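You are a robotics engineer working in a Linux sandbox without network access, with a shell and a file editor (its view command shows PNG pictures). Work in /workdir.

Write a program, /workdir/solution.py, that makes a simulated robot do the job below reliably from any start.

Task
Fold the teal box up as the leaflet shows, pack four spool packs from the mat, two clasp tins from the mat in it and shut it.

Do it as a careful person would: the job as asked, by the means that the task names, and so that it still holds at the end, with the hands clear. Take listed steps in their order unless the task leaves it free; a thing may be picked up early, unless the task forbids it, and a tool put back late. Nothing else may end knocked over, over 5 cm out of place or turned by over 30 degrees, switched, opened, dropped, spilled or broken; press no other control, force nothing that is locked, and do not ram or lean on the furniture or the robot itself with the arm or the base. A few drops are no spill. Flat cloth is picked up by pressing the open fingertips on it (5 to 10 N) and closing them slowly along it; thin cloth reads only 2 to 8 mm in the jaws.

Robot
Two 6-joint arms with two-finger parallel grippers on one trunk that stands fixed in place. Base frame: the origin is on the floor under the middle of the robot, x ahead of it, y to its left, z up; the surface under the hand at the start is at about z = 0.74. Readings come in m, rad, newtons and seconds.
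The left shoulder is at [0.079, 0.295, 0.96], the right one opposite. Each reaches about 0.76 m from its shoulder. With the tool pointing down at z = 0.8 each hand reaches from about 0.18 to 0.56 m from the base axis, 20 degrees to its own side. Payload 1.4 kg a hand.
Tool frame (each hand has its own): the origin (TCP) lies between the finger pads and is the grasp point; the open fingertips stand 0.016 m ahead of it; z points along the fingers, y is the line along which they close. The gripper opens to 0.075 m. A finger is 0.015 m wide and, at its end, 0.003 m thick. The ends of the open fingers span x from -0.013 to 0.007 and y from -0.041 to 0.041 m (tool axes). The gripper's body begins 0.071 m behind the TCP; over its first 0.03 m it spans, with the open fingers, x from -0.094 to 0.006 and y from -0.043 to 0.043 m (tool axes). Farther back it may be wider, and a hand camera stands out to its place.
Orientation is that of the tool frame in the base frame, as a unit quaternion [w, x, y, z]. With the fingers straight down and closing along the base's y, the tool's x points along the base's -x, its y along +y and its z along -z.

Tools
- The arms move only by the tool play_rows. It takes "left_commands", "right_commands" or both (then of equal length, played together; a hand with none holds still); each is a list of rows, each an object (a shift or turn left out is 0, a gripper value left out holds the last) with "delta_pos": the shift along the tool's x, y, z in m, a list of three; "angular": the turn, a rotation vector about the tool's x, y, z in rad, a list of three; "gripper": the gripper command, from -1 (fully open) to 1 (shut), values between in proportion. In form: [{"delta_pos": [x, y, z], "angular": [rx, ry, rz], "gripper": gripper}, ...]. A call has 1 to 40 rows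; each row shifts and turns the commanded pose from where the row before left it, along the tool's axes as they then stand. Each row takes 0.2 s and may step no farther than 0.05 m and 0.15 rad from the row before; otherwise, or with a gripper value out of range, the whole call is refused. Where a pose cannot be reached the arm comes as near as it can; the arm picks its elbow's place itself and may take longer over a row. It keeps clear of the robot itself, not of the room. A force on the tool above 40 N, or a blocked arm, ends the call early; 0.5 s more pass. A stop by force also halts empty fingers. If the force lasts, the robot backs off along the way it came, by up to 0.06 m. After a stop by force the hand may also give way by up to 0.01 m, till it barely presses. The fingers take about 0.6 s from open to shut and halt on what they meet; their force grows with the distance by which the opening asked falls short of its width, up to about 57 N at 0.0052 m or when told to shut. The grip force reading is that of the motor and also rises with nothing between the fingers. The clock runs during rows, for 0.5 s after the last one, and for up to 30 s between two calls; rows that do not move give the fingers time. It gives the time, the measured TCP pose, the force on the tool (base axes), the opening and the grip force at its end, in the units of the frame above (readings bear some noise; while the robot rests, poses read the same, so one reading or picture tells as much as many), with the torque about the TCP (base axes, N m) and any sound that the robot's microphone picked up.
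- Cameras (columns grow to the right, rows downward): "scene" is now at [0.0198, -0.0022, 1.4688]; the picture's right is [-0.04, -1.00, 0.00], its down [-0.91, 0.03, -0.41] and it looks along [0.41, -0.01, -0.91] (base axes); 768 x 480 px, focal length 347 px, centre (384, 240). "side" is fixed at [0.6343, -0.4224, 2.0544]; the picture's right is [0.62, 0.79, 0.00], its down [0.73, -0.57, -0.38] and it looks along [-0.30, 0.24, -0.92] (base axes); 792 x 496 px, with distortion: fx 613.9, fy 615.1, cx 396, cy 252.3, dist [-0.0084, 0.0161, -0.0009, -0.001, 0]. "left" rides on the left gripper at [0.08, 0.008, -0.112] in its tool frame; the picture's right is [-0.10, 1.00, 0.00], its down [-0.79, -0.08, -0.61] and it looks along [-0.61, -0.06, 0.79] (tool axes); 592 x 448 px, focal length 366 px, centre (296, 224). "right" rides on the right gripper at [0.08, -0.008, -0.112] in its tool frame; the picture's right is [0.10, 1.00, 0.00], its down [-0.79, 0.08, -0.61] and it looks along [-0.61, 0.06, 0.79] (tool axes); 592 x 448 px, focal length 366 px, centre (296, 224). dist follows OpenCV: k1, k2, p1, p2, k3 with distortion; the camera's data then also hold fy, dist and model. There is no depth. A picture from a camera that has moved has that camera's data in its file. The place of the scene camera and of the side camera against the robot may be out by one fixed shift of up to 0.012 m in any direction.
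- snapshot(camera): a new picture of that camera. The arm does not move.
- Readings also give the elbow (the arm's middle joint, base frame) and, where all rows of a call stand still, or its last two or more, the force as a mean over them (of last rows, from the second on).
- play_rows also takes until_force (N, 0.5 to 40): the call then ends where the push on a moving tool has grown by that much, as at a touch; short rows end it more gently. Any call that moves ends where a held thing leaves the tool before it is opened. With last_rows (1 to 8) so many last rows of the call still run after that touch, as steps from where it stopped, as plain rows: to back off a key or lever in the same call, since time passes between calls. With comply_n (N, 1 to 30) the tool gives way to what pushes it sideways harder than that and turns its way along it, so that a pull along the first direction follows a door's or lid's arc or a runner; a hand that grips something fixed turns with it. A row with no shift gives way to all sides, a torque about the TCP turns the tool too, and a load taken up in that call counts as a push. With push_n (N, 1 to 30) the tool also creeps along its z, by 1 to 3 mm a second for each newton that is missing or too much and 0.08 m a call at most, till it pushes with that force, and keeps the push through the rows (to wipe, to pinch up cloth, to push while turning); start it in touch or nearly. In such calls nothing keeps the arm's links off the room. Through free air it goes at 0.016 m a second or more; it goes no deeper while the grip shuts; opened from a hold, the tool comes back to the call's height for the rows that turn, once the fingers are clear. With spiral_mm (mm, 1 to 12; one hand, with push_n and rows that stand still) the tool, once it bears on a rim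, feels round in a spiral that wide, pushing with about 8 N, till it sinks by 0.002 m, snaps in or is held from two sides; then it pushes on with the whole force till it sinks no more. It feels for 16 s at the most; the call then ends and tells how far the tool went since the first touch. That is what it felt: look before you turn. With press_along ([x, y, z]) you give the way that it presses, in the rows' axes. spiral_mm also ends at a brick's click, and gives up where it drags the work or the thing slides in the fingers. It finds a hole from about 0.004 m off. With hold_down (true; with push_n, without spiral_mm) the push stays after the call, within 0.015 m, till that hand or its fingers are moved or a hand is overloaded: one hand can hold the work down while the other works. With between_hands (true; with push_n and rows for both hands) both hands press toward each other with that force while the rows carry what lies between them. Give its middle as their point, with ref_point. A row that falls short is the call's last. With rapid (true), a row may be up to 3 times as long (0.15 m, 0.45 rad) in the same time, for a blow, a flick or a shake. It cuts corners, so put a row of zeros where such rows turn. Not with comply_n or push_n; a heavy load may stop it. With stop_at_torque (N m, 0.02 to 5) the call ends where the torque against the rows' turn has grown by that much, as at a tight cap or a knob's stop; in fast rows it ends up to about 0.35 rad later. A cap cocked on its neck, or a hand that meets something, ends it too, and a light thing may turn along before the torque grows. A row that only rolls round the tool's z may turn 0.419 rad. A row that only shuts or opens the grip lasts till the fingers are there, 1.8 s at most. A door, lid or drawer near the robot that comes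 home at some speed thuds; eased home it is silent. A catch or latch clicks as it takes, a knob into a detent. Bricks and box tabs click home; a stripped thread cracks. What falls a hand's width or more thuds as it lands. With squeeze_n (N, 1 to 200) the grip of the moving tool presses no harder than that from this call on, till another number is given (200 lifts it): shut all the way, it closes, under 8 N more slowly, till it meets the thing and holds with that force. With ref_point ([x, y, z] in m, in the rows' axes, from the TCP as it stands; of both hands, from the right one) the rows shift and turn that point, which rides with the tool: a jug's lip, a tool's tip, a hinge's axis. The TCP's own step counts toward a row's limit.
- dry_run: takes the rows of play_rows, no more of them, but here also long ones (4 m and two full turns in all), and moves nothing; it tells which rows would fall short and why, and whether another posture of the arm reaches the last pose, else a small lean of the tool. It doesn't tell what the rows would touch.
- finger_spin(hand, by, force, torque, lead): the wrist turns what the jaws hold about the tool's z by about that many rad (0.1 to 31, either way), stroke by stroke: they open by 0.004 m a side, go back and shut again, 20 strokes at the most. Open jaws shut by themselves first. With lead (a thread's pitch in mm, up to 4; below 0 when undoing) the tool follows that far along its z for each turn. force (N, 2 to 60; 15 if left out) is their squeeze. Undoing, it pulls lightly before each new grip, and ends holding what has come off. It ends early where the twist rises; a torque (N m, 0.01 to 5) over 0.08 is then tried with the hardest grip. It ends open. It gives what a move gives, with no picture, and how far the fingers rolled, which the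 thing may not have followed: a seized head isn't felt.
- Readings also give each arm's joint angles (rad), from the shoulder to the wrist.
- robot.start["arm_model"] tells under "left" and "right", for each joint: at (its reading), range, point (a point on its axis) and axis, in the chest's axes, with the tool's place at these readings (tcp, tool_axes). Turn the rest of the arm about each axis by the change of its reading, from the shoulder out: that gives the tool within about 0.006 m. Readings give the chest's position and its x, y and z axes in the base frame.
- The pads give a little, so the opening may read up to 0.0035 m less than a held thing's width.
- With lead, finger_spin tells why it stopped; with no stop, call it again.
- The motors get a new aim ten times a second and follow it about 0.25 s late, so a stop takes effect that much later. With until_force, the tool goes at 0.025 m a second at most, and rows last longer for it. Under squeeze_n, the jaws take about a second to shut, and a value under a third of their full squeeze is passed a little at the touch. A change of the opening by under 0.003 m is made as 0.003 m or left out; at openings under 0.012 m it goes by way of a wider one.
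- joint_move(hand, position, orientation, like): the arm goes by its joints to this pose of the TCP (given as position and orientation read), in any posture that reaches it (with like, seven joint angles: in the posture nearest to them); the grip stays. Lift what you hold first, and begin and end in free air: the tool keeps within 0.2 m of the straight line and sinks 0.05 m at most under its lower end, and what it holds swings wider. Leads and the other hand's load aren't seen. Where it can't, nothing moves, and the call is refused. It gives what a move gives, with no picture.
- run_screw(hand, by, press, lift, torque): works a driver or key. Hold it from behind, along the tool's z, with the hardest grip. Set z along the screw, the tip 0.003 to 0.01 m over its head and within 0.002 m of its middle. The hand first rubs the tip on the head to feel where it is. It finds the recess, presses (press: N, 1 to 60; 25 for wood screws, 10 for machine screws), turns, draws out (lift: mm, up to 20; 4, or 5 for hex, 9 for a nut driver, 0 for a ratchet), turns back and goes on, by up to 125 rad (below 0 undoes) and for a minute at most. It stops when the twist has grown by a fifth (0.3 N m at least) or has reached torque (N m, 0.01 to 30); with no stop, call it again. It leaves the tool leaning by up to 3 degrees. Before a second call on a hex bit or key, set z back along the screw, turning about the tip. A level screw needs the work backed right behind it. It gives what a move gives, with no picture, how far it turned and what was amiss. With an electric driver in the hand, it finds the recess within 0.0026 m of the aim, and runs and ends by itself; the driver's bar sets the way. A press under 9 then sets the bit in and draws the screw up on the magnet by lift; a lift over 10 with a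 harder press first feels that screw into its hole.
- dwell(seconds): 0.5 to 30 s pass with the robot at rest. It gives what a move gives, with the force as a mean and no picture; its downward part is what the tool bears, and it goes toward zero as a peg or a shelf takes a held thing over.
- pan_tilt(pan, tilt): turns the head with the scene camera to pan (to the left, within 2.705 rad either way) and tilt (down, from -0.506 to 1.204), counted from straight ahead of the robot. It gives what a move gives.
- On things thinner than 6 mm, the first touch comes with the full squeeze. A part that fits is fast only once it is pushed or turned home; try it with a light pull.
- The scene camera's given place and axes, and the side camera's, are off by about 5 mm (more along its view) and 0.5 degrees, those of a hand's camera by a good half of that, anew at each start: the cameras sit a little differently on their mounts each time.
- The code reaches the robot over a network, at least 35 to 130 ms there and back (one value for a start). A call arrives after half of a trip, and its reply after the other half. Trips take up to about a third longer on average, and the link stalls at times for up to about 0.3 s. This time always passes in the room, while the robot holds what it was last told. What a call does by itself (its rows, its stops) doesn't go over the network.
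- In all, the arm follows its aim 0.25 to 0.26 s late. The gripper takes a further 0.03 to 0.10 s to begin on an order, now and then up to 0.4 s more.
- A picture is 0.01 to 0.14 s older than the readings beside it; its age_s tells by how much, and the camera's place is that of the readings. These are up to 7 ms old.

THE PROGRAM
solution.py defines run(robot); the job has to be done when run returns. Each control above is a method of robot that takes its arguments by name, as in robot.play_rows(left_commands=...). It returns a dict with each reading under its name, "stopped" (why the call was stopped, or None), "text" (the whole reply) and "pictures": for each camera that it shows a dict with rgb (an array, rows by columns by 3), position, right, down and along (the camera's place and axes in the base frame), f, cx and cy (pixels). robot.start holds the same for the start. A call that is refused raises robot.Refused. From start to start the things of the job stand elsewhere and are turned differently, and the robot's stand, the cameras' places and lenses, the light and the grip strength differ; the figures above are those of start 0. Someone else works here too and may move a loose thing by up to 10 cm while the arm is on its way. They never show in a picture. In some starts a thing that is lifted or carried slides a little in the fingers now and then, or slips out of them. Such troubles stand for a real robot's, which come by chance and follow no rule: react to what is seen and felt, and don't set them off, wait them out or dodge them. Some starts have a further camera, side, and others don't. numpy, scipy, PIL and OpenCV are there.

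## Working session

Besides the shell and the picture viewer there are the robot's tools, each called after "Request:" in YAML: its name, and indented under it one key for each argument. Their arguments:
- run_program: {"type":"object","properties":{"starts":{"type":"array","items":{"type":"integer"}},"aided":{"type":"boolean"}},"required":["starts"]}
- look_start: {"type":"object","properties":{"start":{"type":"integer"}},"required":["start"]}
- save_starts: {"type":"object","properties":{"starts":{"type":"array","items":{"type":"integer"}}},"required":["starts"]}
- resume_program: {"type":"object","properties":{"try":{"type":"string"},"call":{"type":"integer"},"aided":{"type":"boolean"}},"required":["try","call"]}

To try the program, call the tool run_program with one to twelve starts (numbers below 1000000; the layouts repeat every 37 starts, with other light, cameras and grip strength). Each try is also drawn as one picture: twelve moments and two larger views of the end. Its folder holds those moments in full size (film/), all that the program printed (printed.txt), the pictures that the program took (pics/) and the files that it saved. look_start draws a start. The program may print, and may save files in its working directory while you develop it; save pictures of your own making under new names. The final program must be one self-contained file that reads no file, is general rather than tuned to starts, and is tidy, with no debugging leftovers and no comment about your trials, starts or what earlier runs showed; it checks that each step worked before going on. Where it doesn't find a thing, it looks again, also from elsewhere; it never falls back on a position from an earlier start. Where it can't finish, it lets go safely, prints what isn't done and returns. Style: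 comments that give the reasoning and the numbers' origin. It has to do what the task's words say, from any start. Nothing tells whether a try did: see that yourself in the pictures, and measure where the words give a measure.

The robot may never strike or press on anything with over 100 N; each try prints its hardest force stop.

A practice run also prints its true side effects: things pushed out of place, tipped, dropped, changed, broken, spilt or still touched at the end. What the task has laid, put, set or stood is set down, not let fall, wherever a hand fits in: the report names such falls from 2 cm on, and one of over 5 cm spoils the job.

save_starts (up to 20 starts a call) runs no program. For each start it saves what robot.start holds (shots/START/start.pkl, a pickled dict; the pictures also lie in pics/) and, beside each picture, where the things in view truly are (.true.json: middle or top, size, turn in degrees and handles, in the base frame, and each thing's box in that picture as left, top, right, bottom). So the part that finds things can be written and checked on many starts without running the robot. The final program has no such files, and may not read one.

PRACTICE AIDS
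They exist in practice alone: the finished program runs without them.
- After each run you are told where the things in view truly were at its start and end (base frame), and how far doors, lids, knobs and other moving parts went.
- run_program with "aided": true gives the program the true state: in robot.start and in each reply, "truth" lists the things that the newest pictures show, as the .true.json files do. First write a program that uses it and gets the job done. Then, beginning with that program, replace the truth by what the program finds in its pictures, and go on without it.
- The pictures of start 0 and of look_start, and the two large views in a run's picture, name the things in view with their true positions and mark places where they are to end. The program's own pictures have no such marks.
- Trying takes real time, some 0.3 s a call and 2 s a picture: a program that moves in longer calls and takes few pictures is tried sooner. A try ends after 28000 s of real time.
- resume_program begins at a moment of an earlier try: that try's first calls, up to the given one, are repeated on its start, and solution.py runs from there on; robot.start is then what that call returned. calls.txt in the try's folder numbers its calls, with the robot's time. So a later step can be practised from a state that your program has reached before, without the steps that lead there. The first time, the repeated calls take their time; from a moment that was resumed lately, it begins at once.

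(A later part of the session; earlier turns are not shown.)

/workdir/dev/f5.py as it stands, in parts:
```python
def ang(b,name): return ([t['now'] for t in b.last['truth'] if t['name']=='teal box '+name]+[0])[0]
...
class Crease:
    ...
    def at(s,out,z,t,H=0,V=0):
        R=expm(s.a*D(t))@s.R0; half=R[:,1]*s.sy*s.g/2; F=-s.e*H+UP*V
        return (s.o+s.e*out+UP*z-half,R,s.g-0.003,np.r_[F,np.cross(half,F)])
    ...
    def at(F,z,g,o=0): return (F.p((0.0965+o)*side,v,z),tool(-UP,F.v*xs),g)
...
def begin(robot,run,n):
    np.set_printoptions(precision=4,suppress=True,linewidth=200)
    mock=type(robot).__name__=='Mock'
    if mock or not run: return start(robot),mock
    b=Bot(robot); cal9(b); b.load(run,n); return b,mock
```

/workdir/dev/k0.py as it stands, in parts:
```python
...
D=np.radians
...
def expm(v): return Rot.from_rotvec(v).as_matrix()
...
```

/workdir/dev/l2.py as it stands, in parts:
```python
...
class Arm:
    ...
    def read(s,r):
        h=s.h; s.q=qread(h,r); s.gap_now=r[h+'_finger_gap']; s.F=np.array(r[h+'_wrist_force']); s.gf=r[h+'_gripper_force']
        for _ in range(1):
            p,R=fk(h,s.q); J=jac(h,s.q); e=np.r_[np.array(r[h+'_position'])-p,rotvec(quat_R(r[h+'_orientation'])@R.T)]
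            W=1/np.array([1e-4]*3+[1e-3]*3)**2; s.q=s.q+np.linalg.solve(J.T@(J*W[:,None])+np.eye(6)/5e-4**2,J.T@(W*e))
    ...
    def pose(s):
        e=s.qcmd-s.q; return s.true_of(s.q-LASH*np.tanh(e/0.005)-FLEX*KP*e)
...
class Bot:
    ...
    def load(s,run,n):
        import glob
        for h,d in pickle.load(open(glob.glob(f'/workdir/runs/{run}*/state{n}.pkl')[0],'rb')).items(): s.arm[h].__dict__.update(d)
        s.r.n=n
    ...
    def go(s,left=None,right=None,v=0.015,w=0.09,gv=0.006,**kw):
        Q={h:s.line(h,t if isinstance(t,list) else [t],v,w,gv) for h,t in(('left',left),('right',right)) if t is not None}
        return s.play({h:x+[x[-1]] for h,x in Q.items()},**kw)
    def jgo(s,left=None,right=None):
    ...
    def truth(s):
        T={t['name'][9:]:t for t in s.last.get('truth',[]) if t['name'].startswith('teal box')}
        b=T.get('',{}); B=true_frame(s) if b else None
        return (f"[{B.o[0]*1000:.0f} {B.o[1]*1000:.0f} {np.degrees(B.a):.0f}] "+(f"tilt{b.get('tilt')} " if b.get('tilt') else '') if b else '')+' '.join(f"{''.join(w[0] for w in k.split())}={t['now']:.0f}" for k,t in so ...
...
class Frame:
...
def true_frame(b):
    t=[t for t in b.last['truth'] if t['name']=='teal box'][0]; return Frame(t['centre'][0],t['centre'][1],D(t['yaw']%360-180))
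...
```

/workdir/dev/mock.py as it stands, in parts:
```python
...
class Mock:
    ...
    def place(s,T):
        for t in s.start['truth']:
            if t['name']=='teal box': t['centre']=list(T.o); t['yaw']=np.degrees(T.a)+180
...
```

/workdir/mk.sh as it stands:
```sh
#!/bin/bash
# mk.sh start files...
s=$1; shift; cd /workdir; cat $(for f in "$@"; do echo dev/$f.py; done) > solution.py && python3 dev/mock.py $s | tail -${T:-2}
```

Request:
resume_program:
  try: "037_start9"
  call: 4
  aided: true

```text
start 9: the program ran to its end; ended at 61 s after 28 calls; force stops 0; side effects: order box is still touched; picture: runs/053_start9/film.png
truly, at the start (base frame, m): teal box middle [0.397, -0.143, 0.741], turned -173.0 degrees; spool pack middle [0.456, 0.171, 0.759], turned -85.0 degrees; teal box inside top [0.397, -0.145, 0.743], turned -173.0 degrees; spool pack middle [0.368, 0.173, 0.759], turned -96.0 degrees; spool pack middle [0.371, 0.267, 0.759], turned -87.0 degrees; spool pack middle [0.459, 0.265, 0.759], turned -93.0 degrees; clasp tin middle [0.544, 0.169, 0.756], turned -91.0 degrees; clasp tin middle [0.547, 0.263, 0.756], turned -91.0 degrees; teal box right front ear middle [0.262, -0.046, 0.741], turned to -0.0 degrees (shut 90.0, open 0.0); teal box wall top middle [0.38, -0.001, 0.741], turned to -0.0 degrees (shut 90.0, open 0.0); teal box front wall middle [0.384, -0.03, 0.741], turned to -0.0 degrees (shut 90.0, open 0.0); teal box inner wall middle [0.377, 0.028, 0.741], turned to -0.0 degrees (shut 90.0, open 0.0); teal box right side middle [0.275, -0.157, 0.741], turned to 0.0 degrees (shut 90.0, open 0.0); mat middle [0.457, 0.218, 0.742], turned -91.0 degrees; teal box right back ear middle [0.288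, -0.269, 0.741], turned to 0.0 degrees (shut 90.0, open 0.0); teal box left front ear middle [0.506, -0.017, 0.741], turned to -0.0 degrees (shut 90.0, open 0.0)
truly, at the end (base frame, m): teal box middle [0.427, -0.144, 0.741], turned -161.0 degrees; spool pack middle [0.456, 0.171, 0.759], turned -85.0 degrees; teal box inside top [0.427, -0.146, 0.743], turned -161.0 degrees; spool pack middle [0.368, 0.173, 0.759], turned -96.0 degrees; spool pack middle [0.371, 0.267, 0.759], turned -87.0 degrees; spool pack middle [0.459, 0.265, 0.759], turned -93.0 degrees; clasp tin middle [0.544, 0.169, 0.756], turned -91.0 degrees; clasp tin middle [0.547, 0.263, 0.756], turned -91.0 degrees; teal box front wall middle [0.39, -0.037, 0.742], turned to 0.1 degrees (shut 90.0, open 0.0); teal box right side middle [0.31, -0.183, 0.742], turned to 0.6 degrees (shut 90.0, open 0.0); teal box right back ear middle [0.346, -0.29, 0.742], turned to 0.0 degrees (shut 90.0, open 0.0); teal box wall top middle [0.381, -0.008, 0.742], turned to -0.0 degrees (shut 90.0, open 0.0); teal box inner wall middle [0.371, 0.019, 0.742], turned to -0.0 degrees (shut 90.0, open 0.0); teal box left front ear middle [0.507, 0.002, 0.742], turned to 0.0 degrees (shut 90.0, open 0.0); teal box right front ear middle [0.274, -0.077, 0.742], turned to 0.0 degrees (shut 90.0, open 0.0); teal box left side middle [0.543, -0.105, 0.742], turned to 0.1 degrees (shut 90.0, open 0.0)
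truly, parts that move: teal box right front ear turns from 90 (shut) to 0 (open) degrees: -0 at the start, -0 to -0 on the way, 0 at the end; teal box wall top turns from 90 (shut) to 0 (open) degrees: -0 at the start, -0 to -0 on the way, -0 at the end; teal box front wall turns from 90 (shut) to 0 (open) degrees: -0 at the start, -0 to 0.1 on the way, 0.1 at the end; teal box inner wall turns from 90 (shut) to 0 (open) degrees: -0 at the start, -0 to -0 on the way, -0 at the end; teal box right side turns from 90 (shut) to 0 (open) degrees: 0 at the start, 0 to 2.9 on the way, 0.6 at the end; teal box right back ear turns from 90 (shut) to 0 (open) degrees: 0 at the start, 0 to 0 on the way, 0 at the end; teal box left front ear turns from 90 (shut) to 0 (open) degrees: -0 at the start, -0 to -0 on the way, 0 at the end; teal box right lid wing turns from 90 (shut) to 0 (open) degrees: 0 at the start, 0 to 0 on the way, 0 at the end
7 pin e [-5 -7  7] g0.0/40 F [-1  2 17] [397 -144 7] 
-- 0 -2.5 0.078 7
10 down x55 z-0.4 t-3 (1 r55) H5 V-3 c34 [397 -144 7] 
11 edge x44 z1.0 t-4 (3 r44) H10 V-3 c30 [405 -145 10] 
12  up x42 z1.7 t-5 (4 r42) H6 V6 c40 [407 -145 10] rs=3
13  up x-3 z13.8 t-13 (115 r13) H-0 V4 c41 [409 -145 11] 
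-- 0 -8 0.03 7
16 down x56 z0.7 t-8 (2 r56) H5 V-3 c62 [409 -145 11] 
17 edge x47 z1.6 t-9 (3 r47) H9 V-0 c53 [415 -146 13] rs=3
18  up x-10 z25.1 t-20 (118 r25) H-1 V2 c61 [417 -145 14] 
-- 15 -2.5 0.078 7
21 down x64 z1.5 t-2 (2 r64) H-1 V-9 c109 [417 -145 14] 
22 edge x50 z1.0 t-3 (2 r50) H12 V-2 c87 [420 -145 15] 
23  up x48 z0.9 t-3 (2 r48) H6 V6 c84 [421 -144 16] 
24  up x-9 z17.2 t-14 (127 r18) H0 V2 c84 [426 -144 19] 
-- 0 -2.5 0.078 4
27 down x66 z-0.0 t-2 (1 r66) H-1 V-6 c58 [426 -144 19] 
28 edge x53 z-0.0 t-2 (1 r54) H9 V-2 c53 [427 -144 19] 
29  up x53 z0.7 t-2 (2 r53) H5 V5 c60 [427 -144 19] rs=2
30  up x53 z1.5 t-2 (3 r53) H5 V6 c61 [427 -144 19] rs=3
31  up x19 z15.0 t-9 (42 r23) H-1 V4 c62 [427 -144 19]
```

```bash
cd /workdir
cat >> dev/f5.py <<'E'
OPEN=0.078
def straddle(s,d,t,g,N=0,dz=0,cmd=None,k=1,H=0):
    R=expm(s.a*D(t))@s.R0; half=R[:,1]*s.sy*g/2; F=-UP*N-s.e*H
    return (s.o-s.e*d+UP*(0.003+dz+0.002*max(0,np.sin(D(t))))+half,R,max(0,(g if cmd is None else cmd)-0.003),np.r_[F,np.cross(-half*k,F)])
def inner(s,A):
    p,R=A.pose(); g=A.gap_now+0.003; q=p-R[:,1]*s.sy*g/2-s.o
    return -q@s.e,q[2],np.degrees(np.arctan2(R[:,1]@UP*s.sy,R[:,1]@s.e*s.sy)),g
Crease.straddle=straddle; Crease.inner=inner
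def tel2(b,C,tag,h):
    A=b.arm[h]; d,z,t,g=C.inner(A); print(b.n,tag,'d%.0f z%.0f t%.0f g%.0f/%.0f H%.0f N%.0f'%(d*1000,z*1000,t,g*1000,A.gf,A.F@C.e,A.F[2]),b.truth())
def pinch(b,h,C,th0,th1,N=15,H=2,S=18,d1=0.004,first=True,dbg=0,n=8):
    A=b.arm[h]; go=lambda x,**kw: b.go(**{h:x},**kw); z=-0.004; at=C.straddle; flat=th0<4; t0,k0=(-3,0.2) if th0<10 else (0,1)
    def corner(th): a=D(th); return C.L*np.cos(a)+0.0015*np.sin(a),C.L*np.sin(a)-0.0015*np.cos(a)-0.0015
    out,up=corner(th0); d=min(OPEN-0.006-out,0.03); g0=min(OPEN,d+out+0.007); over=max(0,up*np.cos(D(t0))-(out+d)*np.sin(D(t0)))
    if first: b.jgo(**{h:at(d,t0,g0,0,0.03+up)})
    go(at(d,t0,g0,0,0.008),v=0.01,gv=0.012); e1=C.inner(A)[0]-d
    go([at(d-e1,t0,g0,0,z),at(d-e1,t0,g0,N,z,k=k0)],v=0.008); d=C.inner(A)[0]; g=d+out
    go([at(d,t0,g0,N,z,k=k0,cmd=min(2*g-g0,g)-0.004 if th0<10 else g-0.002)]*3,gv=0.005,squeeze_n=S); tel2(b,C,'shut',h)
    d,_,_,g=C.inner(A); e=g-out-d; W=[]
    for f in np.arange(1,n+1)/n:
        th=th0+(th1-th0)*f; dd=d+(d1-e-d)*f; x,y=corner(th); x+=dd+e; t=np.arctan2(y,x)-np.arcsin(over/np.hypot(x,y)); g=x*np.cos(t)+y*np.sin(t); t=np.degrees(t)
        W.append(at(dd,t,g,N,z,cmd=g-0.002,H=H))
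    for k in range(0,n,dbg or 99): go(W[k:k+(dbg or 99)],gv=1,w=0.11); tel2(b,C,' up',h)
    go([W[-1]]*5); A.gap=A.gap_now; d=C.inner(A)[0]
    go([at(d,t*0.8,min(OPEN,g+0.025),N/3,z),at(d,t*0.5,OPEN,0,0.003),at(d,2,OPEN,0,0.008)],gv=0.012,w=0.14,squeeze_n=200); tel2(b,C,'   off',h)
def rise(b,h,dz=0.07):
    p,R=b.arm[h].goal; b.go(**{h:(p+UP*dz,R)},v=0.025)
E
cat > dev/e26.py <<'E'
def run(robot):
    b,mock=begin(robot,'042',44); h='right'
    if mock: b.r.r.place(Frame(0.365,-0.149,0))
    def far(): B=true_frame(b); return Crease(B.p(0.0965,-0.0,0),B.u,-B.v,0.053)
    def wing(): B=true_frame(b); return Crease(B.p(0.092,-0.235,0),B.u,-B.v,0.0447)
    def flap(): B=true_frame(b); return Crease(B.p(0,-0.303,0),-B.v,-B.u,0.0443)
    for mk,name,dbg in((far,'left side',2),(wing,'left lid wing',0),(flap,'lid flap',0)):
        pinch(b,h,mk(),0,34,dbg=dbg); a=ang(b,name) or 10
        pinch(b,h,mk(),a,a+36,first=False,dbg=dbg); rise(b,h)
E
T=3 ./mk.sh 9 k0 l2 f5 e26; python3 - <<'E'
import json,glob
for f in sorted(glob.glob('/workdir/runs/042_start9/pics/*.true.json'))[-1:]:
    print(f,[t['name'][9:] for t in json.load(open(f))['things'] if t['name'].startswith('teal')])
E
```

```text
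49  up d2 z1 t33 g44/0 H0 N0 [365 -149 0] 
51    off d1 z11 t2 g78/0 H0 N0 [365 -149 0] 
calls 50
```

Request:
resume_program:
  try: "042_start9"
  call: 44
  aided: true

```text
start 9: the program ran to its end; ended at 205 s after 48 calls; force stops 0; side effects: none; picture: runs/054_start9/film.png
truly, at the start (base frame, m): teal box middle [0.397, -0.143, 0.741], turned -173.0 degrees; spool pack middle [0.456, 0.171, 0.759], turned -85.0 degrees; teal box inside top [0.397, -0.145, 0.743], turned -173.0 degrees; spool pack middle [0.368, 0.173, 0.759], turned -96.0 degrees; spool pack middle [0.371, 0.267, 0.759], turned -87.0 degrees; spool pack middle [0.459, 0.265, 0.759], turned -93.0 degrees; clasp tin middle [0.544, 0.169, 0.756], turned -91.0 degrees; clasp tin middle [0.547, 0.263, 0.756], turned -91.0 degrees; teal box right front ear middle [0.262, -0.046, 0.741], turned to -0.0 degrees (shut 90.0, open 0.0); teal box wall top middle [0.38, -0.001, 0.741], turned to -0.0 degrees (shut 90.0, open 0.0); teal box front wall middle [0.384, -0.03, 0.741], turned to -0.0 degrees (shut 90.0, open 0.0); teal box inner wall middle [0.377, 0.028, 0.741], turned to -0.0 degrees (shut 90.0, open 0.0); teal box right side middle [0.275, -0.157, 0.741], turned to 0.0 degrees (shut 90.0, open 0.0); mat middle [0.457, 0.218, 0.742], turned -91.0 degrees; teal box right back ear middle [0.288, -0.269, 0.741], turned to 0.0 degrees (shut 90.0, open 0.0); teal box left front ear middle [0.506, -0.017, 0.741], turned to -0.0 degrees (shut 90.0, open 0.0)
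truly, at the end (base frame, m): teal box middle [0.371, -0.146, 0.741], turned -178.0 degrees; spool pack middle [0.456, 0.171, 0.759], turned -85.0 degrees; teal box inside top [0.371, -0.148, 0.743], turned -178.0 degrees; spool pack middle [0.368, 0.173, 0.759], turned -96.0 degrees; spool pack middle [0.371, 0.267, 0.759], turned -87.0 degrees; spool pack middle [0.459, 0.265, 0.759], turned -93.0 degrees; clasp tin middle [0.544, 0.169, 0.756], turned -91.0 degrees; clasp tin middle [0.547, 0.263, 0.756], turned -91.0 degrees; teal box lid flap middle [0.381, -0.468, 0.751], turned to 25.5 degrees (shut 90.0, open 0.0); teal box lid middle [0.378, -0.367, 0.741], turned to -0.0 degrees (shut 90.0, open 0.0); teal box right lid wing middle [0.265, -0.374, 0.742], turned to 0.2 degrees (shut 90.0, open 0.0); teal box left lid wing middle [0.49, -0.367, 0.743], turned to 4.2 degrees (shut 90.0, open 0.0); teal box back wall middle [0.375, -0.259, 0.741], turned to -0.0 degrees (shut 90.0, open 0.0); teal box right back ear middle [0.271, -0.261, 0.767], turned to -0.9 degrees (shut 90.0, open 0.0); teal box left back ear middle [0.498, -0.255, 0.743], turned to 0.1 degrees (shut 90.0, open 0.0); teal box right side middle [0.269, -0.149, 0.767], turned to 76.1 degrees (shut 90.0, open 0.0)
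truly, parts that move: teal box right front ear turns from 90 (shut) to 0 (open) degrees: -0 at the start, -0 to -0 on the way, -0 at the end; teal box wall top turns from 90 (shut) to 0 (open) degrees: -0 at the start, -0 to -0 on the way, 0 at the end; teal box front wall turns from 90 (shut) to 0 (open) degrees: -0 at the start, -0 to 0.2 on the way, 0.1 at the end; teal box inner wall turns from 90 (shut) to 0 (open) degrees: -0 at the start, -0 to -0 on the way, 0 at the end; teal box right side turns from 90 (shut) to 0 (open) degrees: 0 at the start, 0 to 76.6 on the way, 76.1 at the end; teal box right back ear turns from 90 (shut) to 0 (open) degrees: 0 at the start, -0.9 to 0 on the way, -0.9 at the end; teal box left front ear turns from 90 (shut) to 0 (open) degrees: -0 at the start, -0 to 0.2 on the way, 0.2 at the end; teal box lid flap turns from 90 (shut) to 0 (open) degrees: 0 at the start, 0 to 54.2 on the way, 25.5 at the end
48 shut d15 z4 t-3 g70/15 H10 N15 [368 -149 0] rs=76
49  up d13 z4 t4 g69/15 H9 N15 [368 -149 0] ls=8 rs=76
50  up d8 z4 t11 g60/0 H6 N15 [367 -149 0] rs=76
51  up d7 z4 t19 g57/0 H5 N13 [367 -149 0] rs=76
52  up d6 z4 t28 g53/0 H3 N12 [367 -149 0] rs=76
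54    off d-0 z15 t3 g78/0 H-10 N2 [368 -149 0] 
57 shut d21 z4 t-3 g74/0 H10 N16 [368 -149 0] rs=76
58  up d16 z4 t4 g69/9 H8 N15 [368 -149 0] ls=10 rs=76
59  up d10 z4 t12 g64/6 H9 N15 [367 -149 0] ls=18 rs=76
60  up d8 z4 t20 g56/0 H6 N13 [366 -149 0] ls=3 rs=76
61  up d7 z4 t30 g53/0 H4 N11 [366 -149 0] ls=3 rs=76
63    off d-0 z16 t3 g78/0 H-9 N1 [367 -149 0] ls=3
68 shut d19 z3 t-3 g70/14 H-5 N18 [369 -150 1] ls=3
69  up d14 z3 t24 g47/0 H0 N14 [369 -150 1] llw=2 ls=3
71    off d13 z12 t2 g78/0 H-11 N2 [370 -150 1] llw=2 ls=3
74 shut d21 z3 t-2 g69/14 H7 N15 [371 -151 1] llw=3 ls=3
75  up d11 z3 t27 g44/0 H1 N12 [371 -150 1] llw=4 ls=3
77    off d9 z14 t3 g78/0 H-11 N2 [371 -151 1] llw=4 ls=3
82 shut d12 z3 t-3 g61/4 H-2 N18 [371 -154 1] llw=4 rs=76
83  up d0 z4 t27 g44/0 H4 N12 [371 -150 2] llw=4 lf=10 rs=76
85    off d-3 z12 t2 g78/0 H-5 N2 [371 -149 2] llw=4 lf=10 rs=76
88 shut d27 z3 t-1 g72/11 H5 N14 [371 -150 2] llw=4 lf=12 rs=76
89  up d9 z5 t34 g49/4 H-0 N23 [371 -148 2] llw=4 lf=54 rs=76
91    off d-1 z13 t2 g78/0 H-5 N2 [371 -146 2] llw=4 lf=26 rs=76
```

```bash
cd /workdir; for r in 046 047; do echo == $r; cut -c1-110 runs/${r}_start9/printed.txt | sed 's/\[[-0-9 ]*\]//; s/rs=76//' | head -48; done; grep -A14 "^def lift" runs/047_start9/solution.py | cut -c1-200; tail -12 runs/047_start9/solution.py | cut -c1-200
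```

```text
== 046
tmax 40
48 shut(d17) d9 z3 t-2.2 g65.7/13 F17  
49  top(36,27,63) d16 z4 t24.8 g54.9/0 F9  
50    off d16 z11 t2.1 g77.8/0 F11  
53 shut(d20) d15 z3 t-2.6 g72.1/11 F20  
54  top(36,23,69) d25 z3 t21.5 g62.2/0 F12  
55    off d25 z10 t2.2 g78.0/0 F10  
58 shut(d22) d15 z3 t-2.3 g71.6/11 F17  
59  top(35,24,69) d26 z4 t21.3 g62.2/0 F12  
60    off d26 z10 t2.3 g78.0/0 F9  
63 shut(d21) d14 z3 t-2.6 g70.1/7 F19  
64  top(35,24,67) d21 z3 t22.8 g59.3/0 F12  
65    off d20 z10 t2.4 g77.8/0 F9  
68 shut(d20) d15 z3 t-2.4 g72.3/12 F18  
69  top(35,23,69) d23 z4 t21.6 g62.4/0 F13  
70    off d22 z9 t2.1 g78.0/0 F9  
73 shut(d21) d15 z3 t-2.6 g70.5/9 F19  rs=75
74  top(35,24,68) d21 z4 t23.0 g61.3/0 F13  rs=75
75    off d21 z9 t2.1 g77.8/0 F9  rs=75
78 shut(d21) d14 z3 t-2.6 g70.3/9 F20  rs=75
79  top(35,24,67) d19 z4 t23.1 g61.3/0 F11  rs=75
80    off d17 z9 t2.5 g77.6/0 F8  rs=75
ear 1 -1 1 0.7038913652660903
84 pinned [0. 1. 2.] e  g74.6/0 F [-6 -1 19] [283 -145 -1] rs=75
85 swept [ 7. -9.  2.] e  g26.4/0 F [-5 -3 20] [285 -149 -1] rs=75
86 held [  7. -11.   2.] e  g0.0/39 F [-3 -3 16] [286 -150 -2] rs=75
87 off e  g47.3/0 F [ 0  0 -4] [286 -148 -1] rs=75
ear 1 1 -1 0.29357225893061756
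90 pinned [-0. -2.  2.] e  g73.5/1 F [-6 -6 16] [288 -146 -2] rs=75
91 swept [ 7. 10.  3.] e  g27.1/0 F [ 2  4 10] [290 -144 -2] rs=75
92 held [ 7. 12.  3.] e  g0.0/9 F [ 1  1 10] [290 -142 -1] rs=75
93 off e  g47.3/0 F [ 0 -1 -4] [292 -145 -2] rs=75
P -0.45 nat right hand would fall short: row 20, 21, 22, 23, 24, 25 (row 20: the arm would meet the robot's bo
P -0.45 roll right hand would fall short: row 16, 17, 18, 19, 20, 21, 22, 23, 24, 25 (row 16: the arm would me
P -0.45 lean right hand would fall short: row 17, 18, 19, 20, 21, 22, 23, 24, 25 (row 17: the arm would meet t
P -0.3 nat right hand would fall short: row 16, 17, 18, 19, 20, 21, 22, 23, 24, 25 (row 16: the arm would meet
P -0.3 roll right hand would fall short: row 15, 16, 17, 18, 19, 20, 21, 22, 23, 24, 25 (row 15: the arm would
P -0.3 lean right hand would fall short: row 6, 7, 8, 9, 10, 11, 12, 13, 14, 15, 16, 17, 18, 19, 20, 21, 22, 2
P -0.15 nat right hand would fall short: row 20, 21, 22, 23, 24, 25 (row 20: the arm would meet the robot's bo
P -0.15 roll right hand would fall short: row 15, 16, 17, 18, 19, 20, 21, 22, 23, 24, 25 (row 15: the arm woul
P -0.15 lean right hand would fall short: row 6, 7, 8, 9, 10, 11, 12, 13, 14, 15, 16, 17, 18, 19, 20, 21, 22, 
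P 0 nat right hand would fall short: row 20, 21, 22, 23, 24, 25 (row 20: the arm would meet the robot's body; 
P 0 roll right hand would fall short: row 15, 16, 17, 18, 19, 20, 21, 22, 23, 24, 25 (row 15: the arm would me
P 0 lean right hand would fall short: row 6, 7, 8, 9, 10, 11, 12, 13, 14, 15, 16, 17, 18, 19, 20, 21, 22, 23, 
== 047
-- 16
48 shut d12 z3 t-2.2 g68.6/9 F17  
49  (9,4) S8 d11 z4 t5.0 g68.1/8 F17  ls=9
50  (9,4) S6 d11 z4 t5.1 g68.1/7 F17  ls=9
51  (9,4) S4 d11 z4 t5.1 g68.1/8 F17  ls=9
52  (9,4) S3 d6 z3 t5.1 g55.1/0 F16  
-- 16
57 shut d13 z3 t-2.5 g68.8/9 F16  
58  (7,3) S8 d13 z4 t2.8 g68.6/8 F18  ls=7 
59  (7,3) S13 d13 z4 t2.8 g68.6/8 F17  ls=7 
60  (7,3) S17 d13 z3 t3.1 g68.3/15 F17  ls=8 
61  (7,3) S22 d5 z3 t4.0 g59.3/8 F15  ls=7 
-- 16
66 shut d11 z3 t-1.7 g66.8/12 F18  ls=2 
67  (6,2) S9 d11 z3 t2.7 g66.8/11 F18  ls=7 
69  (10,5) S9 d11 z3 t5.7 g66.6/10 F17  ls=11 
71  (12,7) S9 d11 z3 t7.5 g66.4/9 F17  ls=13 
73  (14,9) S9 d10 z3 t9.0 g66.1/8 F16  ls=15 
75  (16,10) S9 d10 z3 t10.7 g65.9/8 F17  ls=17 
77  (18,12) S9 d10 z3 t12.3 g65.9/7 F15  ls=19 
79  (20,13) S9 d10 z4 t13.8 g65.7/7 F15  ls=20 
81  (22,15) S9 d9 z4 t15.4 g65.7/5 F15  ls=22 
83  (24,17) S9 d6 z4 t17.0 g54.0/0 F13  ls=5 
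def lift(b,h,C,N,seq,k=0.2,snap=False):
    A=b.arm[h]; go=lambda x,**kw: b.go(**{h:x},**kw); z=-0.004; t0=-3; out=C.L; d=0.017; g0=min(OPEN,d+out+0.006); print('--',N)
    b.jgo(**{h:C.at(d,t0,g0,0,0.03)})
    go(C.at(d,t0,g0,0,0.008),v=0.01,gv=0.012); e1=C.tip(A)[0]-d
    go([C.at(d-e1,t0,g0,0,z),C.at(d-e1,t0,g0,N,z,k=k)],v=0.008); d=C.tip(A)[0]; g=d+out
    go([C.at(d,t0,g0,N,z,k=k,cmd=2*g-g0-0.006)]*3,gv=0.005,squeeze_n=10); tell(b,C,'shut',h)
    d,_,_,g=C.tip(A); P=C.roll(g-out,0,-2.5,40); cmd=g-0.012
    for i,S,H in seq:
        th,t,g=P[min(i,len(P)-1)]
        go(C.at(d,t,g,N,z,cmd=cmd,H=H),gv=1,w=0.11,squeeze_n=S); tell(b,C,' (%.0f,%.0f) S%.0f'%(th,t,S),h)
        if snap: b.snap('right')
        if A.gap_now+0.003<g-0.008: break
    A.gap=A.gap_now; go([C.at(d,t*0.8,OPEN,N/2,z),C.at(d,2,OPEN,2,z/2),C.at(d,2,OPEN,0,0.006),C.at(d,2,OPEN,0,0.04)],gv=0.012,w=0.14,squeeze_n=200)
def run(robot):
    b,mock=begin(robot,'042',44); h='right'
        th,t,g=P[min(i,len(P)-1)]
        go(C.at(d,t,g,N,z,cmd=cmd,H=H),gv=1,w=0.11,squeeze_n=S); tell(b,C,' (%.0f,%.0f) S%.0f'%(th,t,S),h)
        if snap: b.snap('right')
        if A.gap_now+0.003<g-0.008: break
    A.gap=A.gap_now; go([C.at(d,t*0.8,OPEN,N/2,z),C.at(d,2,OPEN,2,z/2),C.at(d,2,OPEN,0,0.006),C.at(d,2,OPEN,0,0.04)],gv=0.012,w=0.14,squeeze_n=200)
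def run(robot):
    b,mock=begin(robot,'042',44); h='right'
    if mock: b.r.r.place(Frame(0.36,-0.15,0))
    def far(l=0): B=true_frame(b); return Crease(B.p(0.0965,-0.05,0),B.u,B.v,0.053,l)
    lift(b,h,far(),16,[(9,8,1),(9,6,1),(9,4,1),(9,3,1),(9,2,1),(9,1,1)])
    lift(b,h,far(),16,[(7,8,1),(7,13,1),(7,17,1),(7,22,1)])
    lift(b,h,far(),16,[(i,9,2) for i in(6,10,12,14,16,18,20,22,24,27,30)],snap=True)
```

```bash
cd /workdir
cat >> dev/f5.py <<'E'
def valley(b,h,C,top,r=0.002,N0=9,N=13,H=0,first=True,dbg=0,step=2.0):
    A=b.arm[h]; go=lambda x,**kw: b.go(**{h:x},**kw); z=-0.004; at=C.straddle; t0=-3; d=0.010; g0=C.L+0.018; g=C.L-r; cmd=g-0.0015
    if first: b.jgo(**{h:at(d,t0,g0,0,0.03)})
    go(at(d,t0,g0,0,0.008),v=0.01,gv=0.012); e1=C.inner(A)[0]-d
    go([at(d-e1,t0,g0,0,z),at(d-e1,t0,g0,N0,z,k=0.4)],v=0.008); tel2(b,C,'down',h)
    go([at(-r,t0,g,N0,z,k=0.4,cmd=cmd)]*3,gv=0.0045,squeeze_n=200); tel2(b,C,'shut',h)
    W=[at(-r*np.cos(D(t-t0)),t,g,N,z+r*np.sin(D(t-t0)),cmd=cmd,H=H) for t in np.arange(t0,top,step)]; t=top
    for k in range(0,len(W),dbg or 99):
        go(W[k:k+(dbg or 99)],gv=1,w=0.11); tel2(b,C,' up',h)
        if A.gf<2: t=C.inner(A)[2]; break
    d=C.inner(A)[0]
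    go([at(d,t*0.8,g+0.025,N/3,z),at(d,t*0.5,OPEN,0,0.003),at(d,2,OPEN,0,0.008)],gv=0.012,w=0.14); tel2(b,C,'   off',h)
E
cat > dev/e26.py <<'E'
def run(robot):
    b,mock=begin(robot,'042',44); h='right'
    if mock: b.r.r.place(Frame(0.365,-0.149,0))
    def far(): B=true_frame(b); return Crease(B.p(0.0965,-0.0,0),B.u,-B.v,0.053)
    def wing(s): B=true_frame(b); return Crease(B.p(0.092*s,-0.235,0),B.u*s,-B.v,0.0447)
    def flap(): B=true_frame(b); return Crease(B.p(0,-0.303,0),-B.v,-B.u,0.0443)
    for mk,top in((far,42),(lambda:wing(1),42),(flap,36),(lambda:wing(-1),28)):
        valley(b,h,mk(),top,dbg=4); rise(b,h)
E
T=3 ./mk.sh 9 k0 l2 f5 e26
```

```text
30  up d-3 z-1 t3 g41/0 H0 N0 [365 -149 0] 
31    off d-3 z11 t2 g78/0 H0 N0 [365 -149 0] 
calls 30
```

Request:
resume_program:
  try: "042_start9"
  call: 44
  aided: true

```text
start 9: the program ran to its end; ended at 168 s after 28 calls; force stops 0; side effects: none; picture: runs/055_start9/film.png
truly, at the start (base frame, m): teal box middle [0.397, -0.143, 0.741], turned -173.0 degrees; spool pack middle [0.456, 0.171, 0.759], turned -85.0 degrees; teal box inside top [0.397, -0.145, 0.743], turned -173.0 degrees; spool pack middle [0.368, 0.173, 0.759], turned -96.0 degrees; spool pack middle [0.371, 0.267, 0.759], turned -87.0 degrees; spool pack middle [0.459, 0.265, 0.759], turned -93.0 degrees; clasp tin middle [0.544, 0.169, 0.756], turned -91.0 degrees; clasp tin middle [0.547, 0.263, 0.756], turned -91.0 degrees; teal box right front ear middle [0.262, -0.046, 0.741], turned to -0.0 degrees (shut 90.0, open 0.0); teal box wall top middle [0.38, -0.001, 0.741], turned to -0.0 degrees (shut 90.0, open 0.0); teal box front wall middle [0.384, -0.03, 0.741], turned to -0.0 degrees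 (shut 90.0, open 0.0); teal box inner wall middle [0.377, 0.028, 0.741], turned to -0.0 degrees (shut 90.0, open 0.0); teal box right side middle [0.275, -0.157, 0.741], turned to 0.0 degrees (shut 90.0, open 0.0); mat middle [0.457, 0.218, 0.742], turned -91.0 degrees; teal box right back ear middle [0.288, -0.269, 0.741], turned to 0.0 degrees (shut 90.0, open 0.0); teal box left front ear middle [0.506, -0.017, 0.741], turned to -0.0 degrees (shut 90.0, open 0.0)
truly, at the end (base frame, m): teal box middle [0.363, -0.148, 0.742], turned -179.0 degrees; spool pack middle [0.456, 0.171, 0.759], turned -85.0 degrees; teal box inside top [0.363, -0.149, 0.743], turned -179.0 degrees; spool pack middle [0.368, 0.173, 0.759], turned -96.0 degrees; spool pack middle [0.371, 0.267, 0.759], turned -87.0 degrees; spool pack middle [0.459, 0.265, 0.759], turned -93.0 degrees; clasp tin middle [0.544, 0.169, 0.756], turned -91.0 degrees; clasp tin middle [0.547, 0.263, 0.756], turned -91.0 degrees; teal box right lid wing middle [0.255, -0.375, 0.742], turned to 0.0 degrees (shut 90.0, open 0.0); teal box right back ear middle [0.262, -0.262, 0.767], turned to -0.9 degrees (shut 90.0, open 0.0); teal box lid middle [0.368, -0.369, 0.741], turned to 0.0 degrees (shut 90.0, open 0.0); teal box lid flap middle [0.37, -0.472, 0.742], turned to 0.2 degrees (shut 90.0, open 0.0); teal box back wall middle [0.365, -0.261, 0.742], turned to -0.0 degrees (shut 90.0, open 0.0); teal box right side middle [0.26, -0.15, 0.767], turned to 76.1 degrees (shut 90.0, open 0.0); teal box left lid wing middle [0.48, -0.37, 0.742], turned to 0.2 degrees (shut 90.0, open 0.0); teal box left back ear middle [0.488, -0.257, 0.742], turned to 0.3 degrees (shut 90.0, open 0.0)
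truly, parts that move: teal box right front ear turns from 90 (shut) to 0 (open) degrees: -0 at the start, -0 to -0 on the way, -0 at the end; teal box wall top turns from 90 (shut) to 0 (open) degrees: -0 at the start, -0 to -0 on the way, -0 at the end; teal box front wall turns from 90 (shut) to 0 (open) degrees: -0 at the start, -0 to 0.3 on the way, 0.1 at the end; teal box inner wall turns from 90 (shut) to 0 (open) degrees: -0 at the start, -0 to -0 on the way, -0 at the end; teal box right side turns from 90 (shut) to 0 (open) degrees: 0 at the start, 0 to 76.6 on the way, 76.1 at the end; teal box right back ear turns from 90 (shut) to 0 (open) degrees: 0 at the start, -0.9 to 0 on the way, -0.9 at the end; teal box left front ear turns from 90 (shut) to 0 (open) degrees: -0 at the start, -0 to 0.5 on the way, 0.5 at the end; teal box lid flap turns from 90 (shut) to 0 (open) degrees: 0 at the start, 0 to 0.2 on the way, 0.2 at the end
47 down d12 z3 t-3 g70/0 H-1 N15 [365 -149 1] rs=77
48 shut d-3 z2 t-3 g50/4 H-8 N11 [363 -149 1] 
49  up d-2 z3 t4 g49/0 H2 N12 [363 -149 1] rs=76
50    off d-3 z10 t2 g76/0 H-2 N-3 [362 -150 1] 
54 down d11 z3 t-3 g63/0 H-5 N13 [362 -151 1] 
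55 shut d-3 z3 t-3 g42/5 H-5 N12 [361 -150 1] 
56  up d-4 z3 t3 g41/0 H6 N12 [361 -150 1] 
57    off d6 z5 t0 g78/0 H4 N-2 [360 -150 0] 
61 down d9 z4 t-3 g62/0 H0 N16 [360 -150 0] rs=76
62 shut d-3 z3 t-3 g41/4 H-4 N12 [360 -149 0] rs=76
63  up d-3 z4 t3 g40/0 H4 N14 [360 -149 0] rs=76
64    off d-2 z7 t1 g78/0 H-0 N-5 [360 -145 1] rs=76
68 down d7 z1 t-1 g62/0 H9 N24 [363 -146 1] rs=76
69 shut d2 z3 t-5 g41/1 H-4 N10 [363 -146 1] rs=76
70  up d0 z3 t3 g41/0 H4 N19 [363 -146 1] rs=76
71    off d3 z12 t2 g78/0 H0 N-5 [363 -148 1] rs=76
```

```bash
cd /workdir; python3 - <<'E'
s=open('dev/f5.py').read()
s=s.replace("go([at(-r,t0,g,N0,z,k=0.4,cmd=cmd)]*3,gv=0.0045,squeeze_n=200)","go([at(-r,t0,g,N0,z,k=0.75,cmd=cmd,H=H)]*3,gv=0.0045,squeeze_n=200)").replace("at(d-e1,t0,g0,N0,z,k=0.4)","at(d-e1,t0,g0,N0,z,k=0.75)")
s=s.replace("t0=-3; d=0.010; g0=C.L+0.018;","t0=-3; d=0.010-r; g0=C.L+0.018-r;")
open('dev/f5.py','w').write(s)
s=open('dev/e26.py').read()
s=s.replace("valley(b,h,mk(),top,dbg=4)","valley(b,h,mk(),top,r=-0.003,N0=20,N=20,H=4,dbg=4)")
open('dev/e26.py','w').write(s)
E
T=1 ./mk.sh 9 k0 l2 f5 e26
```

```text
calls 30
```

Request:
resume_program:
  try: "042_start9"
  call: 44
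  aided: true

```text
start 9: the program ran to its end; ended at 188 s after 37 calls; force stops 0; side effects: none; picture: runs/056_start9/film.png
truly, at the start (base frame, m): teal box middle [0.397, -0.143, 0.741], turned -173.0 degrees; spool pack middle [0.456, 0.171, 0.759], turned -85.0 degrees; teal box inside top [0.397, -0.145, 0.743], turned -173.0 degrees; spool pack middle [0.368, 0.173, 0.759], turned -96.0 degrees; spool pack middle [0.371, 0.267, 0.759], turned -87.0 degrees; spool pack middle [0.459, 0.265, 0.759], turned -93.0 degrees; clasp tin middle [0.544, 0.169, 0.756], turned -91.0 degrees; clasp tin middle [0.547, 0.263, 0.756], turned -91.0 degrees; teal box right front ear middle [0.262, -0.046, 0.741], turned to -0.0 degrees (shut 90.0, open 0.0); teal box wall top middle [0.38, -0.001, 0.741], turned to -0.0 degrees (shut 90.0, open 0.0); teal box front wall middle [0.384, -0.03, 0.741], turned to -0.0 degrees (shut 90.0, open 0.0); teal box inner wall middle [0.377, 0.028, 0.741], turned to -0.0 degrees (shut 90.0, open 0.0); teal box right side middle [0.275, -0.157, 0.741], turned to 0.0 degrees (shut 90.0, open 0.0); mat middle [0.457, 0.218, 0.742], turned -91.0 degrees; teal box right back ear middle [0.288, -0.269, 0.741], turned to 0.0 degrees (shut 90.0, open 0.0); teal box left front ear middle [0.506, -0.017, 0.741], turned to -0.0 degrees (shut 90.0, open 0.0)
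truly, at the end (base frame, m): teal box middle [0.366, -0.152, 0.742], turned -179.0 degrees; spool pack middle [0.456, 0.171, 0.759], turned -85.0 degrees; teal box inside top [0.366, -0.154, 0.743], turned -179.0 degrees; spool pack middle [0.368, 0.173, 0.759], turned -96.0 degrees; spool pack middle [0.371, 0.267, 0.759], turned -87.0 degrees; spool pack middle [0.459, 0.265, 0.759], turned -93.0 degrees; clasp tin middle [0.544, 0.169, 0.756], turned -91.0 degrees; clasp tin middle [0.547, 0.263, 0.756], turned -91.0 degrees; teal box right lid wing middle [0.257, -0.378, 0.742], turned to 0.6 degrees (shut 90.0, open 0.0); teal box right back ear middle [0.264, -0.266, 0.767], turned to -0.9 degrees (shut 90.0, open 0.0); teal box lid middle [0.369, -0.374, 0.741], turned to 0.0 degrees (shut 90.0, open 0.0); teal box lid flap middle [0.37, -0.476, 0.747], turned to 15.1 degrees (shut 90.0, open 0.0); teal box back wall middle [0.368, -0.266, 0.742], turned to -0.0 degrees (shut 90.0, open 0.0); teal box right side middle [0.263, -0.154, 0.767], turned to 76.1 degrees (shut 90.0, open 0.0); teal box left lid wing middle [0.482, -0.375, 0.742], turned to 0.2 degrees (shut 90.0, open 0.0); teal box left back ear middle [0.49, -0.263, 0.745], turned to 0.2 degrees (shut 90.0, open 0.0)
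truly, parts that move: teal box right front ear turns from 90 (shut) to 0 (open) degrees: -0 at the start, -0 to -0 on the way, -0 at the end; teal box wall top turns from 90 (shut) to 0 (open) degrees: -0 at the start, -0 to -0 on the way, -0 at the end; teal box front wall turns from 90 (shut) to 0 (open) degrees: -0 at the start, -0 to 0.6 on the way, 0.6 at the end; teal box inner wall turns from 90 (shut) to 0 (open) degrees: -0 at the start, -0 to -0 on the way, -0 at the end; teal box right side turns from 90 (shut) to 0 (open) degrees: 0 at the start, 0 to 76.6 on the way, 76.1 at the end; teal box right back ear turns from 90 (shut) to 0 (open) degrees: 0 at the start, -0.9 to 0 on the way, -0.9 at the end; teal box left front ear turns from 90 (shut) to 0 (open) degrees: -0 at the start, -0 to 0.5 on the way, 0.5 at the end; teal box lid flap turns from 90 (shut) to 0 (open) degrees: 0 at the start, 0 to 40.5 on the way, 15.1 at the end
47 down d17 z3 t-3 g73/0 H-3 N26 [365 -149 1] rs=77
48 shut d4 z3 t-3 g57/12 H-1 N20 [365 -149 1] ls=2 rs=76
49  up d3 z4 t3 g56/11 H9 N15 [365 -149 1] ls=8 rs=76
50  up d2 z4 t12 g56/10 H10 N14 [365 -149 1] ls=16 rs=76
51  up d1 z4 t20 g56/6 H7 N12 [365 -149 1] ls=24 rs=76
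52  up d0 z4 t28 g54/0 H6 N10 [365 -149 1] ls=7 rs=76
53    off d-12 z20 t4 g78/0 H-5 N2 [365 -149 1] ls=7
57 down d13 z3 t-3 g66/0 H-12 N24 [365 -149 1] ls=7
58 shut d2 z3 t-2 g47/6 H9 N15 [366 -149 1] llw=2 ls=7
59  up d1 z2 t4 g47/5 H9 N14 [366 -149 1] llw=8 ls=7
60  up d-1 z3 t12 g46/0 H8 N11 [366 -149 1] ls=7
61    off d-2 z14 t2 g76/0 H-10 N1 [364 -149 1] ls=7
65 down d12 z4 t-3 g65/0 H0 N26 [364 -149 1] rs=76
66 shut d1 z3 t-3 g48/12 H0 N24 [364 -150 1] rs=76
67  up d2 z3 t3 g48/10 H8 N20 [364 -150 1] lf=7 rs=76
68  up d2 z3 t11 g47/8 H7 N18 [364 -150 1] lf=16 rs=76
69  up d2 z3 t19 g47/6 H7 N20 [364 -150 1] lf=24 rs=76
70  up d1 z4 t27 g47/5 H5 N19 [364 -150 1] lf=32 rs=76
71  up d1 z4 t36 g46/3 H4 N23 [364 -150 1] lf=40 rs=76
72    off d-5 z13 t2 g76/0 H-5 N2 [364 -150 1] lf=15 rs=76
76 down d8 z1 t-1 g65/0 H8 N31 [368 -151 1] lf=15 rs=76
77 shut d4 z3 t-4 g47/4 H-2 N21 [366 -152 1] lf=15 rs=76
78  up d2 z2 t3 g46/3 H7 N24 [366 -152 1] lf=15 rlw=7 rs=76
79  up d2 z3 t11 g45/0 H8 N25 [366 -152 1] lf=15 rs=76
80    off d-2 z11 t2 g76/0 H-6 N-3 [366 -152 1] lf=15 rs=76
```

```bash
cd /workdir
cat >> dev/f5.py <<'E'
def valley(b,h,C,top,r=0.003,N=22,H=4,first=True,dbg=0,step=2.0):
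    A=b.arm[h]; go=lambda x,**kw: b.go(**{h:x},**kw); z=-0.004; at=C.straddle; d=0.012; g0=C.L+0.020; both=lambda g:-np.degrees(0.003/g); t0=both(g0)
    if first: b.jgo(**{h:at(d,t0,g0,0,0.03)})
    go(at(d,t0,g0,0,0.008),v=0.01,gv=0.012); e1=C.inner(A)[0]-d
    go([at(d-e1,t0,g0,0,z),at(d-e1,t0,g0,N,z,k=0.75)],v=0.008); tel2(b,C,'down',h); dt=0
    for dd in(0.004,0.0005,-r):
        _,_,t,g=C.inner(A); dt+=np.clip(both(g)+0.3-t,-1,1); N+=np.clip(0.7*(26-A.F[2]),-4,3); N=min(N,28); g=C.L+dd; t0=both(g)+dt; cmd=g-0.002
        go([at(dd,t0,g,N,z,k=0.9,cmd=cmd,H=H)]*2,gv=0.0045,squeeze_n=200); tel2(b,C,'shut N%.0f dt%.1f'%(N,dt),h)
    W=[at(-r*np.cos(D(t-t0)),t,g,N+0.1*t,z+r*np.sin(D(t-t0)),cmd=cmd,H=H) for t in np.arange(t0,top,step)]; t=top
    for k in range(0,len(W),dbg or 99):
        go(W[k:k+(dbg or 99)],gv=1,w=0.11); tel2(b,C,' up',h)
        if A.gf<2: t=C.inner(A)[2]; break
    d=C.inner(A)[0]
    go([at(d,t*0.8,g+0.025,N/3,z),at(d,t*0.5,OPEN,0,0.003),at(d,2,OPEN,0,0.008)],gv=0.012,w=0.14); tel2(b,C,'   off',h)
E
sed -i 's/valley(b,h,mk(),top,r=-0.003,N0=20,N=20,H=4,dbg=4)/valley(b,h,mk(),top,dbg=5)/' dev/e26.py
T=1 ./mk.sh 9 k0 l2 f5 e26
```

```text
calls 38
```

Request:
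resume_program:
  try: "042_start9"
  call: 44
  aided: true

```text
start 9: the program crashed; ended at 165 s after 27 calls; force stops 1, the hardest at 40 N; side effects: order box lid is still touched; order box flap is still touched; picture: runs/057_start9/film.png
truly, at the start (base frame, m): teal box middle [0.397, -0.143, 0.741], turned -173.0 degrees; spool pack middle [0.456, 0.171, 0.759], turned -85.0 degrees; teal box inside top [0.397, -0.145, 0.743], turned -173.0 degrees; spool pack middle [0.368, 0.173, 0.759], turned -96.0 degrees; spool pack middle [0.371, 0.267, 0.759], turned -87.0 degrees; spool pack middle [0.459, 0.265, 0.759], turned -93.0 degrees; clasp tin middle [0.544, 0.169, 0.756], turned -91.0 degrees; clasp tin middle [0.547, 0.263, 0.756], turned -91.0 degrees; teal box right front ear middle [0.262, -0.046, 0.741], turned to -0.0 degrees (shut 90.0, open 0.0); teal box wall top middle [0.38, -0.001, 0.741], turned to -0.0 degrees (shut 90.0, open 0.0); teal box front wall middle [0.384, -0.03, 0.741], turned to -0.0 degrees (shut 90.0, open 0.0); teal box inner wall middle [0.377, 0.028, 0.741], turned to -0.0 degrees (shut 90.0, open 0.0); teal box right side middle [0.275, -0.157, 0.741], turned to 0.0 degrees (shut 90.0, open 0.0); mat middle [0.457, 0.218, 0.742], turned -91.0 degrees; teal box right back ear middle [0.288, -0.269, 0.741], turned to 0.0 degrees (shut 90.0, open 0.0); teal box left front ear middle [0.506, -0.017, 0.741], turned to -0.0 degrees (shut 90.0, open 0.0)
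truly, at the end (base frame, m): teal box middle [0.367, -0.152, 0.741], turned 180.0 degrees; spool pack middle [0.456, 0.171, 0.759], turned -85.0 degrees; teal box inside top [0.367, -0.153, 0.743], turned 180.0 degrees; spool pack middle [0.368, 0.173, 0.759], turned -96.0 degrees; spool pack middle [0.371, 0.267, 0.759], turned -87.0 degrees; spool pack middle [0.459, 0.265, 0.759], turned -93.0 degrees; clasp tin middle [0.544, 0.169, 0.756], turned -91.0 degrees; clasp tin middle [0.547, 0.263, 0.756], turned -91.0 degrees; teal box lid flap middle [0.366, -0.476, 0.742], turned to 0.7 degrees (shut 90.0, open 0.0); teal box lid middle [0.366, -0.373, 0.741], turned to 0.1 degrees (shut 90.0, open 0.0); teal box right lid wing middle [0.253, -0.376, 0.742], turned to 0.3 degrees (shut 90.0, open 0.0); teal box left lid wing middle [0.479, -0.377, 0.742], turned to 0.1 degrees (shut 90.0, open 0.0); teal box back wall middle [0.366, -0.265, 0.742], turned to -0.1 degrees (shut 90.0, open 0.0); teal box right back ear middle [0.263, -0.264, 0.767], turned to -0.9 degrees (shut 90.0, open 0.0); teal box left back ear middle [0.488, -0.265, 0.749], turned to 0.2 degrees (shut 90.0, open 0.0); teal box right side middle [0.264, -0.151, 0.767], turned to 76.1 degrees (shut 90.0, open 0.0)
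truly, parts that move: teal box right front ear turns from 90 (shut) to 0 (open) degrees: -0 at the start, -0 to -0 on the way, -0 at the end; teal box wall top turns from 90 (shut) to 0 (open) degrees: -0 at the start, -0 to -0 on the way, -0 at the end; teal box front wall turns from 90 (shut) to 0 (open) degrees: -0 at the start, -0 to 0.7 on the way, 0.5 at the end; teal box inner wall turns from 90 (shut) to 0 (open) degrees: -0 at the start, -0.1 to -0 on the way, -0.1 at the end; teal box right side turns from 90 (shut) to 0 (open) degrees: 0 at the start, 0 to 76.6 on the way, 76.1 at the end; teal box right back ear turns from 90 (shut) to 0 (open) degrees: 0 at the start, -0.9 to 0 on the way, -0.9 at the end; teal box left front ear turns from 90 (shut) to 0 (open) degrees: -0 at the start, -0 to 0.5 on the way, 0.4 at the end; teal box lid flap turns from 90 (shut) to 0 (open) degrees: 0 at the start, 0 to 0.7 on the way, 0.7 at the end
47 down d14 z3 t-3 g73/1 H-6 N26 [365 -149 1] rs=77
48 shut N22 dt1.0 d5 z4 t-2 g58/12 H8 N18 [366 -149 1] ls=3 rs=76
49 shut N25 dt-0.0 d1 z3 t-3 g53/8 H-3 N20 [364 -149 1] rs=76
50 shut N28 dt0.1 d-2 z3 t-4 g50/12 H-6 N21 [364 -149 1] rs=76
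51  up d-3 z4 t5 g50/12 H6 N16 [364 -149 1] ls=9 rs=76
52  up d-4 z5 t15 g50/12 H7 N13 [364 -149 1] ls=18 rs=76
53  up d-4 z6 t25 g50/11 H7 N10 [364 -149 1] ls=28 rs=76
54  up d-4 z6 t35 g50/12 H6 N8 [364 -149 1] ls=38 rs=76
55  up d-4 z7 t41 g50/11 H6 N7 [364 -149 1] ls=44 rs=76
56    off d-14 z19 t4 g78/0 H-7 N2 [369 -150 0] ls=17
60 down d17 z3 t-3 g65/0 H-1 N28 [369 -150 0] ls=17
61 shut N21 dt0.9 d5 z3 t-2 g48/7 H8 N16 [368 -150 0] llw=2 ls=16
62 shut N24 dt-0.0 d1 z3 t-4 g45/7 H-4 N20 [368 -150 0] ls=16
63 shut N27 dt0.5 d-1 z3 t-4 g42/12 H0 N20 [368 -150 0] ls=16
64  up d-2 z4 t5 g42/11 H8 N15 [368 -150 0] llw=9 ls=16
65  up d-4 z3 t15 g40/0 H7 N11 [368 -149 0] ls=16
66    off d-4 z14 t2 g78/0 H-11 N2 [367 -149 0] ls=16
70 down d12 z4 t-2 g64/0 H2 N28 [367 -149 0] rs=76
   ! 71 stopped in row 2 (right hand): the force on the tool passed its limit at 40 N (the readings are from after the stop); the commanded pose is now the measured one
Traceback (most recent call last):
  File "solution.py", line 316, in run
    valley(b,h,mk(),top,dbg=5); rise(b,h)
    ~~~~~~^^^^^^^^^^^^^^^^^^^^
  File "solution.py", line 302, in valley
    go([at(dd,t0,g,N,z,k=0.9,cmd=cmd,H=H)]*2,gv=0.0045,squeeze_n=200); tel2(b,C,'shut N%.0f dt%.1f'%(N,dt),h)
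    ~~^^^^^^^^^^^^^^^^^^^^^^^^^^^^^^^^^^^^^^^^^^^^^^^^^^^^^^^^^^^^^^^
  File "solution.py", line 296, in <lambda>
    A=b.arm[h]; go=lambda x,**kw: b.go(**{h:x},**kw); z=-0.004; at=C.straddle; d=0.012; g0=C.L+0.020; both=lambda g:-np.degrees(0.003/g); t0=both(g0)
                                  ~~~~^^^^^^^^^^^^^^
  File "solution.py", line 131, in go
    return s.play({h:x+[x[-1]] for h,x in Q.items()},**kw)
           ~~~~~~^^^^^^^^^^^^^^^^^^^^^^^^^^^^^^^^^^^^^^^^^
  File "solution.py", line 115, in play
    raise RuntimeError('stopped')
RuntimeError: stopped
```

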